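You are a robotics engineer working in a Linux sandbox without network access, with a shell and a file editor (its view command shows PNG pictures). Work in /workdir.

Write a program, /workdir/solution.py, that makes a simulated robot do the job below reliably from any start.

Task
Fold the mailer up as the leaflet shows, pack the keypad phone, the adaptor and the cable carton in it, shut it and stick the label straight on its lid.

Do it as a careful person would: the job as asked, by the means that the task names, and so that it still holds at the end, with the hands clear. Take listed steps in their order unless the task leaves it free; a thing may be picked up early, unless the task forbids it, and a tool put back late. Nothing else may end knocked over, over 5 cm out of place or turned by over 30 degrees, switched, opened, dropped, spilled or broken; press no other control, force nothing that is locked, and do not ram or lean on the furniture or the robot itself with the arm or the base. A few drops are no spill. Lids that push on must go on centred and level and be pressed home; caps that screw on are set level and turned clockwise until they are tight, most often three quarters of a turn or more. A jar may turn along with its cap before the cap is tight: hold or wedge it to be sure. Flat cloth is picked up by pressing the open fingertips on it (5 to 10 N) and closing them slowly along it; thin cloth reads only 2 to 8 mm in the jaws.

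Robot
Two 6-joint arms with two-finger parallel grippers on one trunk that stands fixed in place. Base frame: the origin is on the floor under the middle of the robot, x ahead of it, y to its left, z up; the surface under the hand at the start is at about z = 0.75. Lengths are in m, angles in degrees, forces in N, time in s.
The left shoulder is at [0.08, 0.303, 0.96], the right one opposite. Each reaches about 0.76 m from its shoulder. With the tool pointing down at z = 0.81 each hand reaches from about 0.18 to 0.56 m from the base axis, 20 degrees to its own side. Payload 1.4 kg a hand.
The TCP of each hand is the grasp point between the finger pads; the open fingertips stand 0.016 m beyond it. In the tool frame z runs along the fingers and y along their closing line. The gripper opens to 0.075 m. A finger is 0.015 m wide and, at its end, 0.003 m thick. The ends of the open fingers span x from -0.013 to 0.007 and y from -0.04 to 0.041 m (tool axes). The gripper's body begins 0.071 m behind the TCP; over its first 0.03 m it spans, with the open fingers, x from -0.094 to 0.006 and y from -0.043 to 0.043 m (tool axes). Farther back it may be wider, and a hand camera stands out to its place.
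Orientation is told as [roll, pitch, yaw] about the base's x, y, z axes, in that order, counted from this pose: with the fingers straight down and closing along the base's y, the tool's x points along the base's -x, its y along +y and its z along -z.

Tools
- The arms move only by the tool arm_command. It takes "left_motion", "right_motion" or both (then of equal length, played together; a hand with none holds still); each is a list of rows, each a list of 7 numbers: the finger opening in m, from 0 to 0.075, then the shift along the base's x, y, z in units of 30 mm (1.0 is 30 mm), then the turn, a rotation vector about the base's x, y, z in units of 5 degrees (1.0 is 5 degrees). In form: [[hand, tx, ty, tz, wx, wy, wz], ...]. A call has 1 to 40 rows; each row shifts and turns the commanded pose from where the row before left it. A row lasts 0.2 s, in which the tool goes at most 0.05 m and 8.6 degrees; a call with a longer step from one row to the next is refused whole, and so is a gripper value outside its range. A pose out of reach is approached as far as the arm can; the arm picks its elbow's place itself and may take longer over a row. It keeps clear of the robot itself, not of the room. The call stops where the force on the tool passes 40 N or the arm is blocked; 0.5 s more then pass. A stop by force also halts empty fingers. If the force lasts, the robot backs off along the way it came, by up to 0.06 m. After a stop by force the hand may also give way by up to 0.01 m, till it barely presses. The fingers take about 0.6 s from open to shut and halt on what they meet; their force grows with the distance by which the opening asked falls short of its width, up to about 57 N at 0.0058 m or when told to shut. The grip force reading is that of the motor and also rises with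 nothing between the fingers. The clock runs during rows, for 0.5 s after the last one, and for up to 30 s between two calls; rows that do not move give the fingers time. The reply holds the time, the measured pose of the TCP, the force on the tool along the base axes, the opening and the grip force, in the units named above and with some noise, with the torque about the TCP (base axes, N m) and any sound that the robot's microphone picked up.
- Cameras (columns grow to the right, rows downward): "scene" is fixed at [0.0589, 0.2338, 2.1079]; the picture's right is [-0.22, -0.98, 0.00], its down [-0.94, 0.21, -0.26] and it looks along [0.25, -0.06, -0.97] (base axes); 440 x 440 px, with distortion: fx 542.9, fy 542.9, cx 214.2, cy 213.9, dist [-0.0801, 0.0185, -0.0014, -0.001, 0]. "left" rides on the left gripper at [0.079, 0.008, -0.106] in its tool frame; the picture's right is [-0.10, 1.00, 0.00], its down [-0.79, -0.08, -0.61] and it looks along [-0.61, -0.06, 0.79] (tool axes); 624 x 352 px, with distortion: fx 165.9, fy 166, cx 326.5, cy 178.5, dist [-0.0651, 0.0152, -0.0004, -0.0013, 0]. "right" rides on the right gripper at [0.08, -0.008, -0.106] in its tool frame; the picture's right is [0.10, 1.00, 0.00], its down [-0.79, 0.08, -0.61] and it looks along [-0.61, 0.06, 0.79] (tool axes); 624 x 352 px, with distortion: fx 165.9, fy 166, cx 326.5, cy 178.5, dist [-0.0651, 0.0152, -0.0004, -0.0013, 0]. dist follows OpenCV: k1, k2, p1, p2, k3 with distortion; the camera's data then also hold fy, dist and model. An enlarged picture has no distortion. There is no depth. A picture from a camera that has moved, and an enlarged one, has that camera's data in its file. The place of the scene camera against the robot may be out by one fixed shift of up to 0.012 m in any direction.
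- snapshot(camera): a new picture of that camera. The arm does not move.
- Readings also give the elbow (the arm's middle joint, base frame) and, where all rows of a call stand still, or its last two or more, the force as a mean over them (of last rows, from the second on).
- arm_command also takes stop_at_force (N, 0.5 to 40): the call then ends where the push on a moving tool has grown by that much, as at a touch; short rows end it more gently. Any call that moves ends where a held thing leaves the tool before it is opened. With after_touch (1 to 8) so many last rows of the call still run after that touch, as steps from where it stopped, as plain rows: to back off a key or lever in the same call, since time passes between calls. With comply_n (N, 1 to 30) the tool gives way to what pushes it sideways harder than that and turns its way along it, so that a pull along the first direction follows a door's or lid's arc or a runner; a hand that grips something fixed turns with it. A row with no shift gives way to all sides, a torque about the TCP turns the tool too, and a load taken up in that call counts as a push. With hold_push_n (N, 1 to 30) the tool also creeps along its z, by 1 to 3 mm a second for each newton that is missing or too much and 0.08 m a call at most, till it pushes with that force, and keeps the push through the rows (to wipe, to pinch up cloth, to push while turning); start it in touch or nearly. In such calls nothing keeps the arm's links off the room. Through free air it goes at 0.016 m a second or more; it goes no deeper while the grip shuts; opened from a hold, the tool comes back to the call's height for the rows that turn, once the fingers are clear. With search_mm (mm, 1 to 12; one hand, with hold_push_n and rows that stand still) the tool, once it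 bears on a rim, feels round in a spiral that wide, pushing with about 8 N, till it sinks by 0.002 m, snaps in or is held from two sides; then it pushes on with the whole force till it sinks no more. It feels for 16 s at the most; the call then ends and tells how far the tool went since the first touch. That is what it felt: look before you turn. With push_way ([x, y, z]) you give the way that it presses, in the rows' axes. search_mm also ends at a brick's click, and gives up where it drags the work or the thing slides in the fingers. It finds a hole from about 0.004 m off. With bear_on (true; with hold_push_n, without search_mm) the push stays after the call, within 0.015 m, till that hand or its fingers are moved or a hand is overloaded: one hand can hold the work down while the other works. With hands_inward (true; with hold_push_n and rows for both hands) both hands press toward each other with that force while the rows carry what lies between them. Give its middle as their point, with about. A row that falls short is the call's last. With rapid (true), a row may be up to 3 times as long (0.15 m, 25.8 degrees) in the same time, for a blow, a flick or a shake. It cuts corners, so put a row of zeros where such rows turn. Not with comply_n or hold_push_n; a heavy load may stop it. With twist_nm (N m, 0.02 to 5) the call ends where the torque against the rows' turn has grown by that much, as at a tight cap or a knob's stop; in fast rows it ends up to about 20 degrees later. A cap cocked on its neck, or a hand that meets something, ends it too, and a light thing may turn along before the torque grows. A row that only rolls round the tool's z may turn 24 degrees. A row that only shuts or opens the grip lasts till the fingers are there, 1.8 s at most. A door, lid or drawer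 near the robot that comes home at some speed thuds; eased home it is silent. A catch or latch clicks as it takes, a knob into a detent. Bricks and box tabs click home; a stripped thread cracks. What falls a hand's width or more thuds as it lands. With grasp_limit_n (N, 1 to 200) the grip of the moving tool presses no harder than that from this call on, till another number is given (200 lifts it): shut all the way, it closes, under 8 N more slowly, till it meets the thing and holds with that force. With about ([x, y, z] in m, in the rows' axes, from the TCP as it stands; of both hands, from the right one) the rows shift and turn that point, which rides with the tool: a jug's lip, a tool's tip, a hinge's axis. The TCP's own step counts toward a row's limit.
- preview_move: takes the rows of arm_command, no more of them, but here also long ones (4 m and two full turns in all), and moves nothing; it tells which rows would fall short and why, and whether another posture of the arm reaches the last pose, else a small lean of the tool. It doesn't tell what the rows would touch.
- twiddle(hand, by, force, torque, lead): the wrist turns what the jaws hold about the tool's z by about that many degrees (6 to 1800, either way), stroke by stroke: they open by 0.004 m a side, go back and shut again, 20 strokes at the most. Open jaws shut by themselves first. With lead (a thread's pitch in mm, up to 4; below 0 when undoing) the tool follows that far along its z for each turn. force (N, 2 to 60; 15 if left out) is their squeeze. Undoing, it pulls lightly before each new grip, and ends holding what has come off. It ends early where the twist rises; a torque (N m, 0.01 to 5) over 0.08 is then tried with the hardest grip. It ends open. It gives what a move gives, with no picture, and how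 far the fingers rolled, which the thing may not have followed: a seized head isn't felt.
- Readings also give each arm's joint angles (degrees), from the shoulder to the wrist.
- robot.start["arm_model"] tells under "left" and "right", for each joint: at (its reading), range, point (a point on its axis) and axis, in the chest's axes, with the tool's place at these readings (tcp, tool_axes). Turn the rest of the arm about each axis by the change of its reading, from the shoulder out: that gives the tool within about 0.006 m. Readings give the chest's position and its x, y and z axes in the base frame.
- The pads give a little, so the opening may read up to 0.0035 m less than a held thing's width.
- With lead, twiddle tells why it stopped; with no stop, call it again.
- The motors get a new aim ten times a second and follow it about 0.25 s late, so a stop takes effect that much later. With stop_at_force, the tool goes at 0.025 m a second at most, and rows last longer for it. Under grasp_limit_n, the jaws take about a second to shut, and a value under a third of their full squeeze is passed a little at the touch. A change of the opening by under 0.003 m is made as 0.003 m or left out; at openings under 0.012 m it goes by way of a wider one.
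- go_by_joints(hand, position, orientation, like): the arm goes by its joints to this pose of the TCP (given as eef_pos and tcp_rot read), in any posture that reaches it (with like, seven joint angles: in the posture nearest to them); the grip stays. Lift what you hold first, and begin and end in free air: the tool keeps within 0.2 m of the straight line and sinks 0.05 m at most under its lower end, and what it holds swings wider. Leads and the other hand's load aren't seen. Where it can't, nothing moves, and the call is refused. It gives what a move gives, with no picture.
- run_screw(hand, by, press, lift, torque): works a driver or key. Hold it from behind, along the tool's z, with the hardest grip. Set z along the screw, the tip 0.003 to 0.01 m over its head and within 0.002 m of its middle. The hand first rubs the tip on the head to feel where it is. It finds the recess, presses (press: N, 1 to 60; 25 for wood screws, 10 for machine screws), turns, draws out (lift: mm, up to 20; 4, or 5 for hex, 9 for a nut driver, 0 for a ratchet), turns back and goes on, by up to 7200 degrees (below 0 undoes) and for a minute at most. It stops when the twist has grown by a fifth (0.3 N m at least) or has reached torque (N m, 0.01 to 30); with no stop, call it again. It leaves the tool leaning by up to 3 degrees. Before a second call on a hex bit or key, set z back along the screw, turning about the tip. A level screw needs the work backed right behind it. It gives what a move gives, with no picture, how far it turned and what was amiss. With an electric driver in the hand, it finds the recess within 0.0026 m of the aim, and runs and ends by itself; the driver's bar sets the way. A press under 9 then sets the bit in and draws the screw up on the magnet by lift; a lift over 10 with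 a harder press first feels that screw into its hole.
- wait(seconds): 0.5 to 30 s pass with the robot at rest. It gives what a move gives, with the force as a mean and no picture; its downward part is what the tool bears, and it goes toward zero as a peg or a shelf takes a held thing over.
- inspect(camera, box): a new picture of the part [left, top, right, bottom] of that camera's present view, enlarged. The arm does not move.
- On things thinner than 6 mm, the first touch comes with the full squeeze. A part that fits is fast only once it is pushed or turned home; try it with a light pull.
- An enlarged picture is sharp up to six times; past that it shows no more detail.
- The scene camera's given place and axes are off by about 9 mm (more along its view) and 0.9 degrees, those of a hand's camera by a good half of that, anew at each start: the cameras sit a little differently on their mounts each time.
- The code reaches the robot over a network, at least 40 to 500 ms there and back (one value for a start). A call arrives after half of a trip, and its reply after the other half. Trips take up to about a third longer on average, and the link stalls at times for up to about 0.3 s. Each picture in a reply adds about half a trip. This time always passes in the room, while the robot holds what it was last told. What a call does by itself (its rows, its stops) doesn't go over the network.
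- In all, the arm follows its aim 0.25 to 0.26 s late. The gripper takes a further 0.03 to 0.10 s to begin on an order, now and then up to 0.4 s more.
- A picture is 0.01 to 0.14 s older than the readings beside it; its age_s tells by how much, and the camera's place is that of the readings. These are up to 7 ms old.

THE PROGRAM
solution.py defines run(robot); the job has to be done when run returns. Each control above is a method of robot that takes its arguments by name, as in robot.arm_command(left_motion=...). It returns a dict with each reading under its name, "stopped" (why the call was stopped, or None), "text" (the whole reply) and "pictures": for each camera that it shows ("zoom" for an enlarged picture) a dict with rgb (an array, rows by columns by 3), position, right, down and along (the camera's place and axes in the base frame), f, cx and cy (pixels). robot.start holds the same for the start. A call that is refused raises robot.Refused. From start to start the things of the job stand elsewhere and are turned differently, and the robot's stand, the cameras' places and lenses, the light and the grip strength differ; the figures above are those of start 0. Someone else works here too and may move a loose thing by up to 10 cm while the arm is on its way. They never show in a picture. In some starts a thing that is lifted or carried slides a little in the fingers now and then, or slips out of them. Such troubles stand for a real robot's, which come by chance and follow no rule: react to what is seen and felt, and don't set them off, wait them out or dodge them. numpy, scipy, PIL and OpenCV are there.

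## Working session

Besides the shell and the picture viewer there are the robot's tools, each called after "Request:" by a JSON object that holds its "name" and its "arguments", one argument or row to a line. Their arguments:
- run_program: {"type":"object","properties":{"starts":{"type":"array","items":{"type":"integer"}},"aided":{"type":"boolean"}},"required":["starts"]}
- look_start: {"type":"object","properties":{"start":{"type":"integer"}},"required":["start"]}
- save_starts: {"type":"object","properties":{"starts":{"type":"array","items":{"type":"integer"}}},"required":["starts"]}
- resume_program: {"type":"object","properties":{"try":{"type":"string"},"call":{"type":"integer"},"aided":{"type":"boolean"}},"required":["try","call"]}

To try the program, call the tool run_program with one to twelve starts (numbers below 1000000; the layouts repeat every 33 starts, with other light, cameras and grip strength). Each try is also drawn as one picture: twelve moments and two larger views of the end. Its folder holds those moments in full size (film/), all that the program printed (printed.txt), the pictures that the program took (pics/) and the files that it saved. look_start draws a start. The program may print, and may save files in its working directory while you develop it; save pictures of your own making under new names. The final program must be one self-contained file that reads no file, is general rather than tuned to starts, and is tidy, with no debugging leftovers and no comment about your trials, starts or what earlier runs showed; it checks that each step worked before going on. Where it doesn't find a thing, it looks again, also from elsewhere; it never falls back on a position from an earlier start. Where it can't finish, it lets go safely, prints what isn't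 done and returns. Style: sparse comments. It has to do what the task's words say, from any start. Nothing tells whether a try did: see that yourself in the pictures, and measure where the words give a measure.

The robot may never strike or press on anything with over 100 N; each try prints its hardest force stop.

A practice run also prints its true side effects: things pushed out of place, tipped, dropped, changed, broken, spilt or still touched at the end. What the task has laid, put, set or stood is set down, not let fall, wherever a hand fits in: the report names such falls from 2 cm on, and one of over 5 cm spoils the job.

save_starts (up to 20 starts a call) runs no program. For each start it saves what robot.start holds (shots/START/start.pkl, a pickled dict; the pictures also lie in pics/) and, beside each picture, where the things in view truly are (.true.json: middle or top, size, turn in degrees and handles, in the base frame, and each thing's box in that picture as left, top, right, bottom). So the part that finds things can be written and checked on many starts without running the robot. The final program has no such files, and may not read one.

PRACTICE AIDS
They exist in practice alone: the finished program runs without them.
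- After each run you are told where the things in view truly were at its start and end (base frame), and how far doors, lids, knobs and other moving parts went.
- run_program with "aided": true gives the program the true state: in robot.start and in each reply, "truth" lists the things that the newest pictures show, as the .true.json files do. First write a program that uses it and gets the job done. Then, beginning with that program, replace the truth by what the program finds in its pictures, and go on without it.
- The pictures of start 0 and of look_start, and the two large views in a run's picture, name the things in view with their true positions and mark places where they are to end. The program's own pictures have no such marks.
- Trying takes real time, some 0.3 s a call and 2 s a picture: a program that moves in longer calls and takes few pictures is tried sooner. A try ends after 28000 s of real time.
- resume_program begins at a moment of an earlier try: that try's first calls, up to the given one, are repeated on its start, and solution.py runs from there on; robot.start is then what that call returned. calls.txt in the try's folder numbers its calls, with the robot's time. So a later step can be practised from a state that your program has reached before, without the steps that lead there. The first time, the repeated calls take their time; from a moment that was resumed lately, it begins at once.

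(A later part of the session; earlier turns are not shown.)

```bash
cd /workdir && grep -c "in_place False" runs/0[89][0-9]_start*/log.txt | grep -v ":0"; for f in $(grep -l "in_place False" runs/09[4567]_start*/log.txt); do echo $f; grep -E "\.search|in_place False" $f | grep -B3 -A1 "in_place False" | cut -c1-100; done | head -70; sed -n 268,296p runs/097_start153/log.txt | cut -c1-120
```

```text
runs/088_start12/log.txt:1
runs/091_start15/log.txt:1
runs/095_start126/log.txt:1
runs/096_start141/log.txt:1
runs/096_start152/log.txt:1
runs/096_start153/log.txt:2
runs/095_start126/log.txt
   .search adaptor white 0.92 (0.413 0.303 126) [10  7 11] -2 t0
   .search cable carton green 0.91 (0.457 0.198 12) [-5 -1  9] -1 t0
   .search cable carton green 0.93 (0.457 0.198 12) [-5 -1  9] -1 t0
   .in_place False
   .search cable carton green 0.92 (0.545 0.162 10) [-2  1  9] -2 t0
runs/096_start141/log.txt
   .search keypad phone plain 0.85 (0.513 0.354 18) [-10   7   8] -1 t0
   .search adaptor white 0.93 (0.564 0.274 -44) [ -1 -10  11] 2 t0
   .search cable carton green 0.88 (0.657 0.296 0) [-14   1   9] 0 t0
   .in_place False
   .search cable carton green 0.89 (0.575 0.282 4) [-13   4   9] -4 t0
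runs/096_start152/log.txt
   .search adaptor white 0.94 (0.541 0.313 -18) [16 -1 11] 1 t0
   .search cable carton green 0.92 (0.651 0.344 10) [ 4 -4  9] -4 t0
   .search keypad phone plain 0.91 (0.448 0.377 28) [ 3 -6  8] -1 t0
   .in_place False
   .search keypad phone plain 0.92 (0.413 0.319 26) [ 1 -6  8] -1 t0
runs/096_start153/log.txt
   .search keypad phone plain 0.88 (0.663 0.197 0) [-3  4  8] -1 t0
   .search adaptor white 0.93 (0.270 0.244 90) [ 9  3 11] 1 t0
   .search cable carton green 0.93 (0.545 0.210 70) [2 4 9] 2 t0
   .in_place False
   .search cable carton green 0.93 (0.545 0.210 70) [2 4 9] 2 t0
   .in_place False
   .search cable carton green 0.93 (0.545 0.210 70) [2 4 9] 2 t0
271 seen m[0 2 1] 0 bw=72 fw=84
   .carry True
   .see_folds
272 fold_ear+10 L[65 196 107] F[-1 0 2] w0 m[0 2 1] 0 bw=72 fw=84
273 fold_ear+11 L[87 155 20] F[-1 5 0] w0 m[1 2 1] 0 bw=72 fw=84 lbe=-4
274 follow+5 L[50 136 33] F[0 0 -2] w0 m[1 2 1] 0 bw=72 fw=84 lbe=8
275 follow+5 L[42 113 42] F[-1 1 -1] w0 m[1 2 1] 0 bw=72 fw=84 lbe=8
276 follow+5 L[34 105 46] F[0 0 -2] w0 m[1 2 1] 0 bw=72 fw=84 lbe=8
277 follow+5 L[34 89 47] F[-1 1 0] w0 m[1 2 1] 0 bw=72 fw=84 lbe=8
278 follow+5 L[39 77 46] F[-1 1 0] w0 m[1 2 1] 0 bw=72 fw=84 lbe=8
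279 follow+5 L[50 64 43] F[-1 1 1] w0 m[1 2 1] 0 bw=72 fw=84 lbe=8
280 follow+5 L[64 58 32] F[-2 1 1] w0 m[1 2 1] 0 bw=68 fw=84 lbe=8
281 fold_ear+14 L[7 139 46] F[2 -1 -1] w0 m[1 2 1] 0 bw=68 fw=84 lbe=8
282 fold_ear+15 L[-3 157 129] F[0 1 0] w0 m[1 2 1] 0 bw=68 fw=84 lbe=8
283 fold_ear+10 L[-106 197 118] F[-1 -1 -1] w0 m[1 2 1] 0 bw=67 fw=84
284 fold_ear+11 L[-83 140 26] F[-2 1 1] w0 m[1 2 1] 0 bw=67 fw=84
285 follow+5 L[-48 134 32] F[-2 -1 0] w0 m[1 2 1] 0 bw=67 fw=84 lbe=8 lfe=17
286 follow+5 L[-36 120 36] F[-2 2 0] w0 m[1 2 1] 0 bw=67 fw=84 lbe=8 lfe=38
287 follow+5 L[-29 109 36] F[-2 2 0] w0 m[1 2 1] 0 bw=67 fw=84 lbe=8 lfe=64
288 follow+5 L[-23 92 40] F[0 3 -1] w0 m[1 2 1] 0 bw=67 fw=84 lbe=8 lfe=100
289 follow+5 L[-30 76 40] F[1 0 0] w0 m[1 2 1] 0 bw=67 fw=84 lbe=8 lfe=134
290 follow+5 L[-41 61 45] F[3 2 -1] w0 m[1 2 1] 0 bw=67 fw=84 lbe=8 lfe=164
291 follow+5 L[-44 54 44] F[3 2 0] w0 m[1 2 1] 0 bw=67 fw=84 lbe=8 lfe=172
292 follow+5 L[-44 54 44] F[3 4 5] w0 m[1 2 1] 0 bw=67 fw=84 lbe=8 lfe=172
293 follow+5 L[-44 53 42] F[3 4 6] w0 m[1 2 1] 0 bw=67 fw=84 lbe=8 lfe=172
294 follow+5 L[-44 53 42] F[4 4 7] w0 m[1 2 1] 0 bw=67 fw=84 lbe=8 lfe=172
295 fold_ear+14 L[-3 139 35] F[-2 0 1] w0 m[1 2 1] 0 bw=67 fw=84 lbe=8 lfe=98
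296 fold_ear+15 L[-11 161 116] F[1 -1 -1] w0 m[1 2 1] 0 bw=67 fw=84 lfe=98
   ~park l[ 4 -6  7]
```

```bash
cd /workdir && wc -l src/*.py && cat src/a_core.py
```

```text
   386 src/a_core.py
   340 src/b_see.py
   125 src/c_eyes.py
   149 src/c_map.py
   199 src/c_room.py
   174 src/d_job.py
   360 src/e_fold.py
    86 src/f_shut.py
   296 src/g_pack.py
   106 src/h_label.py
   236 src/z_run.py
  2457 total
"""Folds a roll-end mailer, packs three things in it, shuts it and labels it.

Lengths are in metres and angles in degrees. The mailer's frame has its origin on the bench under
the middle of the floor panel, u towards the lid, v to the left and z up.
"""
import copy
import functools
import itertools
import re

import cv2
import numpy as np
from scipy.ndimage import distance_transform_edt
from scipy.optimize import least_squares
from scipy.sparse import csr_matrix
from scipy.sparse.csgraph import dijkstra
from scipy.spatial import cKDTree
from scipy.spatial.transform import Rotation

BENCH = 0.75
HANDS = ("left", "right")
SIDE = {"left": 1, "right": -1}
OTHER = {"left": "right", "right": "left"}
DOWN = np.diag([-1.0, 1.0, -1.0])
OPEN = 0.075
TIP = 0.016


class Trouble(Exception):
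    """A step could not be finished."""


def vec(*a):
    return np.array(a, float)


UP = vec(0, 0, 1)


def unit(a):
    return a / np.linalg.norm(a)


def cross(a, b):
    return vec(a[1] * b[2] - a[2] * b[1], a[2] * b[0] - a[0] * b[2], a[0] * b[1] - a[1] * b[0])


def expm(w):
    return cv2.Rodrigues(np.asarray(w, float))[0]


def logm(R):
    return Rotation.from_matrix(R).as_rotvec()


def rx(a):
    return expm((np.radians(a), 0, 0))


def ry(a):
    return expm((0, np.radians(a), 0))


def rz(a):
    return expm((0, 0, np.radians(a)))


def sin(a):
    return np.sin(np.radians(a))


def cos(a):
    return np.cos(np.radians(a))


def wrap(a, period=360):
    return (a + period / 2) % period - period / 2


def ramp(a, low, high):
    return np.clip((a - low) / (high - low), 0, 1).astype(np.float32)


class Pose:
    """A place and orientation of the TCP, the finger opening, and the force and moment that the hand exerts."""

    def __init__(self, p, R, w, load=(0,) * 6):
        self.p, self.R, self.w, self.load = p, R, w, vec(*load)

    def point(self, x=0.0, y=0.0, z=TIP):
        return self.p + self.R @ vec(x, y, z)

    def shifted(self, d):
        return Pose(self.p + d, self.R, self.w, self.load)

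    def opened(self, w):
        return Pose(self.p, self.R, w, self.load)

    def eased(self, share=0.0):
        return Pose(self.p, self.R, self.w, share * self.load)

    def pushing(self, force, point=(0, 0, TIP)):
        return Pose(self.p, self.R, self.w, self.load + np.r_[force, cross(self.R @ vec(*point), force)])

    def towards(self, other, s):
        turn = expm(s * logm(other.R @ self.R.T))
        return Pose(self.p + s * (other.p - self.p), turn @ self.R, self.w + s * (other.w - self.w),
                    self.load + s * (other.load - self.load))


class Frame:
    """A place and heading on the bench."""

    def __init__(self, x, y, yaw):
        self.o, self.yaw, self.R = vec(x, y, BENCH), yaw, rz(yaw)

    @property
    def place(self):
        return vec(*self.o[:2], self.yaw)

    def near(self, other, distance, turn):
        return np.linalg.norm(self.o - other.o) < distance and abs(wrap(self.yaw - other.yaw)) < turn

    def out(self, p):
        return np.asarray(p, float) @ self.R.T + self.o

    def into(self, p):
        return (np.asarray(p, float) - self.o) @ self.R

    def pose(self, p, turn, w, point=(0, 0, TIP), push=(0, 0, 0)):
        """The pose, turned so from pointing down, that puts this point of the tool at p."""
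        R = self.R @ turn @ DOWN
        return Pose(self.out(p) - R @ vec(*point), R, w).pushing(self.R @ push, point)

    def swung(self, pose, pivot, turn):
        pivot, turn = self.out(pivot), self.R @ turn @ self.R.T
        return Pose(pivot + turn @ (pose.p - pivot), turn @ pose.R, pose.w, pose.load)


class Arm:
    """Kinematics of one arm, and a linear model of how far it truly lies from its readings."""

    JOINTS = [0, 1, 3, 4, 5, 6]
    # joint zeros, sag, shift and tilt of the mount, link lengths, then the camera's shift and turn
    MEAN = vec(*[0] * 6, 0.0005, 0.002, 0.007, 0.008, *[0] * 13)
    SPREAD = vec(*[0.012] * 3, *[0.04] * 3, 0.001, 0.002, 0.005, 0.01, *[0.004] * 3, 0.004, 0.004,
                 0.002, 0.002, *[0.004] * 3, *[0.006] * 3)
    STIFFNESS = vec(68, 68, 68, 11, 11, 10)
    FRICTION = np.radians([0.17, 0.72, 0.52, 0.42, 0.33, 0.33])
    DROOP = np.radians([0, 0, -0.28, 0.12, 0, 0])
    REVERSAL = np.radians([0.1, 0.15, 0.15, 0.3, 0.3, 0.3])
    # the corners of the hand, and the edge of the robot's deck (x, z) that the arm keeps them from
    HULL = np.array([(0.094, 0, -0.124)] + [(x, s * y, z) for s in (1, -1) for x, y, z in (
        (0.004, 0.055, -0.06), (-0.098, 0.052, -0.06), (0.002, 0.042, -0.022), (-0.05, 0.012, -0.142), (-0.025, 0.015, -0.195))])
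    DECK = vec(0.154, 0.864)

    def __init__(self, name, start):
        model = start["arm_model"][name]
        chest = vec(*start["chest position"])
        self.name = name
        self.zero = np.radians(model["at"])[self.JOINTS]
        self.limits = np.radians(model["range"])[self.JOINTS] + (0.04, -0.04)
        self.limits[2, 0] = 0.6
        self.points = np.array(model["point"])[self.JOINTS] + chest
        self.axes = np.array([unit(vec(*model["axis"][j])) for j in self.JOINTS])
        self.tcp = vec(*model["tcp"]) + chest
        self.tool = Rotation.from_matrix(np.array(model["tool_axes"]).T).as_matrix()
        self.errors = self.MEAN.copy()
        self.read(start)
        self.restart(self.reading.w)

    def restart(self, w):
        """Takes the measured pose for the commanded one, as the robot does after a stop."""
        self.command, self.aim = self.reading.opened(w), self.actual.opened(w)
        self.wanted, self.heading, self.bias = self.q, np.zeros(6), np.zeros(3)

    def read(self, reply):
        n = self.name
        R = Rotation.from_euler("xyz", reply[n + "_tcp_rot"], degrees=True).as_matrix() @ DOWN
        self.reading = Pose(vec(*reply[n + "_eef_pos"]), R, float(np.clip(reply[n + "_width"], 0, OPEN)))
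        self.q = np.radians(reply[n + "_joint angles"])[self.JOINTS]
        self.force = vec(*reply[n + "_contact_force"])

    def forward(self, q):
        R, t, axes, points = np.eye(3), np.zeros(3), [], []
        for axis, point, angle in zip(self.axes, self.points, q - self.zero):
            axes.append(R @ axis)
            points.append(R @ point + t)
            turn = expm(axis * angle)
            t = t + R @ (point - turn @ point)
            R = R @ turn
        p, axes, points = R @ self.tcp + t, np.array(axes), np.array(points)
        return p, R @ self.tool, np.vstack([np.cross(axes, p - points).T, axes.T]), points

    def inverse(self, pose, q, weight=0.2):
        """Joint angles for a pose, and how far they miss it; out of reach, the place goes before the turn."""
        low, high = self.limits.T
        for _ in range(30):
            p, R, J, _ = self.forward(q)
            e = np.r_[pose.p - p, weight * logm(pose.R @ R.T)]
            if np.linalg.norm(e) < 2e-4:
                break
            J[3:] *= weight
            for _ in range(2):
                step = J.T @ np.linalg.solve(J @ J.T + 1e-5 * np.eye(6), e)
                J[:, (q <= low) & (step < 0) | (q >= high) & (step > 0)] = 0
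            q = np.clip(q + step / max(1.0, abs(step).max() / 0.4), low, high)
            if abs(step).max() < 1e-3:
                break
        miss = np.linalg.norm(e)
        return (self.inverse(pose, q, 0.03)[0] if miss > 0.002 and weight > 0.1 else q), miss

    def error_terms(self, q):
        """The TCP's shift and turn for one unit of each of the arm's own errors."""
        p, R, J, pts = self.forward(q)
        masses = [(pts[1:3].mean(0), 1.2, 1), (pts[2:4].mean(0), 1.0, 2), (pts[3], 0.8, 3),
                  (p + R @ vec(-0.04, 0, -0.1), 0.7, 5)]
        load = [sum(cross(c - pts[j], (0, 0, -9.8 * m)) @ J[3:, j] for c, m, last in masses if last >= j)
                for j in range(1, 5)]
        shifts = [np.r_[d, 0, 0, 0] for d in np.eye(3)]
        tilts = [np.r_[cross(a, p - pts[0]), a] for a in np.eye(3)[:2]]
        links = [np.r_[unit(pts[j + 1] - pts[j]), 0, 0, 0] for j in (1, 2)]
        return np.column_stack([J, J[:, 1:5] * load, *shifts, *tilts, *links])

    def corrected(self, pose, q, sign=1):
        e = sign * self.error_terms(q) @ self.errors[:-6]
        return Pose(pose.p + e[:3], expm(e[3:]) @ pose.R, pose.w)

    @property
    def actual(self):
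        return self.corrected(self.reading, self.q)

    def links(self, q):
        """Points along the middle of the forearm and the wrist."""
        _, _, J, pts = self.forward(q)
        ends = ((pts[2], pts[3]), (pts[3], pts[4]), (pts[3] - 0.02 * J[3:, 3], pts[3] + 0.02 * J[3:, 3]), (pts[4], pts[4] + 0.04 * J[3:, 4]))
        return np.concatenate([np.linspace(a, b, 12) for a, b in ends])

    def deck_gap(self, pose):
        corners = (self.HULL @ pose.R.T + pose.p)[:, ::2]
        return np.linalg.norm(np.maximum(corners - self.DECK, 0), axis=1).min() - 0.017

    def reaches(self, *poses, gap=0.008):
        q = self.q
        for pose in poses:
            q, miss = self.inverse(pose, q)
            if miss > 0.002 or self.deck_gap(self.corrected(pose, q, -1)) < gap:
                return False
        return True

    @property
    def lag(self):
        return self.aim.point() - self.actual.point()

    def lean_in(self, most, axes=(1, 1, 1)):
        """Adds the push that makes up for the lag, up to so many newtons in the soft directions."""
        _, R, J, _ = self.forward(self.q)
        J = J[:3] + np.cross(J[3:].T, TIP * R[:, 2]).T
        give, ways = np.linalg.eigh(J / self.STIFFNESS @ J.T)
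        most = np.maximum(most, 0.004 / give)
        self.bias = ways @ np.clip(self.bias @ ways + 0.75 * (self.lag * axes @ ways) / give, -most, most)

    def rows(self, way):
        """Command rows that lead the soft joints by their friction and by the push that is wanted."""
        q, rows = self.q, []
        for k, pose in enumerate(way):
            q, _ = self.inverse(pose, q)
            q, _ = self.inverse(self.corrected(pose, q, -1), q)
            wanted = q + self.forward(q)[2].T @ pose.pushing(self.bias).load / self.STIFFNESS
            self.heading = np.clip(self.heading + (wanted - self.wanted) / self.REVERSAL, -1, 1)
            self.wanted = wanted
            p, R = self.forward(wanted + self.FRICTION * self.heading + self.DROOP)[:2]
            while True:
                shift, turn = p - self.command.p, logm(R @ self.command.R.T)
                s = 1 / max(1.0, np.linalg.norm(shift) / 0.049, np.linalg.norm(turn) / np.radians(8.5))
                w = float(np.clip(pose.w, 0, OPEN))
                rows.append([w, *(s * shift / 0.03).tolist(), *(s * np.degrees(turn) / 5).tolist()])
                self.command = Pose(self.command.p + s * shift, expm(s * turn) @ self.command.R, w)
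                if s == 1 or k < len(way) - 1:
                    break
        self.aim = way[-1]
        return rows

    def take_back(self, rows, short, aim):
        """Of these rows only the first was played, and it fell short by so much."""
        steps = np.array(rows)[:, 1:] * np.repeat((0.03, np.radians(5)), 3)
        steps[0] *= min(1, short / max(np.linalg.norm(steps[0, :3]), 1e-6))
        for step in steps[::-1]:
            self.command = Pose(self.command.p - step[:3], expm(-step[3:]) @ self.command.R, aim.w)
        self.aim = aim

    def rejoin(self):
        """In free air, corrects the record of the commanded pose by how far the arm lies from its aim."""
        actual = self.actual
        self.command = Pose(self.command.p + actual.p - self.aim.p, actual.R @ self.aim.R.T @ self.command.R, self.command.w)


class Rig:
    """Moves the two arms along paths that are given in true coordinates."""

    def __init__(self, robot):
        self.robot = robot
        self.arm = {h: Arm(h, robot.start) for h in HANDS}
        self.reply = robot.start
        self.clicks = 0

    def call(self, **arguments):
        self.reply = self.robot.arm_command(**arguments)
        for arm in self.arm.values():
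            arm.read(self.reply)
        self.clicks += self.reply["text"].count("click")
        return self.reply["stopped"]

    def previews(self, hand, poses):
        """Whether the robot itself finds these poses in reach, one after the other."""
        arm, rows = self.arm[hand], []
        q, last = arm.q, arm.command
        for pose in poses:
            q, _ = arm.inverse(pose, q)
            pose = arm.corrected(pose, q, -1)
            rows.append([float(pose.w), *((pose.p - last.p) / 0.03).tolist(), *(np.degrees(logm(pose.R @ last.R.T)) / 5).tolist()])
            last = pose
        return "fall short" not in self.robot.preview_move(**{hand + "_motion": rows})["text"]

    def move(self, step=0.02, turn=6.0, rest=0, options=None, resumes=2, **paths):
        """Goes through the poses given for each hand; says whether it got to the end."""
        paths = {h: list(p) if isinstance(p, (list, tuple)) else [p] for h, p in paths.items()}
        ways = {h: [self.arm[h].aim] for h in paths}
        for k in range(max(map(len, paths.values()))):
            legs = {h: (ways[h][-1], p[min(k, len(p) - 1)]) for h, p in paths.items()}
            n = int(np.ceil(max(max(np.linalg.norm(b.p - a.p) / step, abs(b.w - a.w) / max(step, 0.006),
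                                    np.degrees(np.linalg.norm(logm(b.R @ a.R.T))) / turn,
                                    np.linalg.norm(b.load - a.load) / 6, 1)
                                for a, b in legs.values()) - 1e-6))
            for h, (a, b) in legs.items():
                ways[h] += [a.towards(b, (i + 1) / n) for i in range(n)]
        rows = {h: self.arm[h].rows(way[1:] + way[-1:] * rest) for h, way in ways.items()}
        length = max(map(len, rows.values()))
        rows = {h: r + [[r[-1][0], 0, 0, 0, 0, 0, 0]] * (length - len(r)) for h, r in rows.items()}
        for i in range(0, length, 40):
            stopped = self.call(**{h + "_motion": r[i:i + 40] for h, r in rows.items()}, **options or {})
            if stopped:
                told = re.search(r"row (\d+) \((left|right) hand", stopped)
                row, culprit = (i + int(told[1]), told[2]) if told else (i + 1, None)
                remaining = {h: way[min(row, len(way) - 1):] for h, way in ways.items()}
                self.recover(remaining, culprit, resumes)
                harmless = "left the tool" in stopped or told and culprit not in ways
                return bool(harmless and resumes) and self.move(step, turn, 0, options, resumes - 1, **remaining)
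            short = re.search(r"(left|right) hand out of reach.*?row (\d+).*?(?:short by ([\d.]+) m|$)", self.reply["text"], re.M)
            if short:
                row = i + int(short[2])
                for h, way in ways.items():
                    missed = h == short[1]
                    self.arm[h].take_back(rows[h][row - 1:], missed * float(short[3] or 0), way[min(row, len(way) - 1) - missed])
                return False
        return True

    def recover(self, remaining, culprit, again):
        """A stop takes the push off both hands: one that was holding the work takes it up again."""
        holds = {h: (arm.aim.eased(0.8 if h == culprit else 1), arm.bias) for h, arm in self.arm.items() if h not in remaining}
        for h, arm in self.arm.items():
            arm.restart(remaining[h][0].w if h in remaining else arm.aim.w)
        for h, (aim, bias) in holds.items() if again else ():
            self.arm[h].bias = bias
            self.move(0.01, resumes=0, **{h: [aim.eased(), aim]})

    def follow(self, hand, poses, step=0.01, most=4.0, within=0.002, gate=1.0):
        """Goes through the poses, making up for light loads as they show; says whether it got there."""
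        arm = self.arm[hand]
        for pose in poses:
            for _ in range(4):
                if not self.move(step, **{hand: pose}):
                    return False
                lag = np.linalg.norm(arm.lag)
                if pose is poses[-1] and lag < within:
                    return True
                arm.lean_in(most)
                if pose is not poses[-1] and lag < gate:
                    break
        return lag < 3 * within

    def relax(self, hand):
        self.arm[hand].bias = np.zeros(3)

    def nudge(self, hand, shift, step=0.01):
        return self.move(step, **{hand: self.arm[hand].aim.shifted(vec(*shift))})
```

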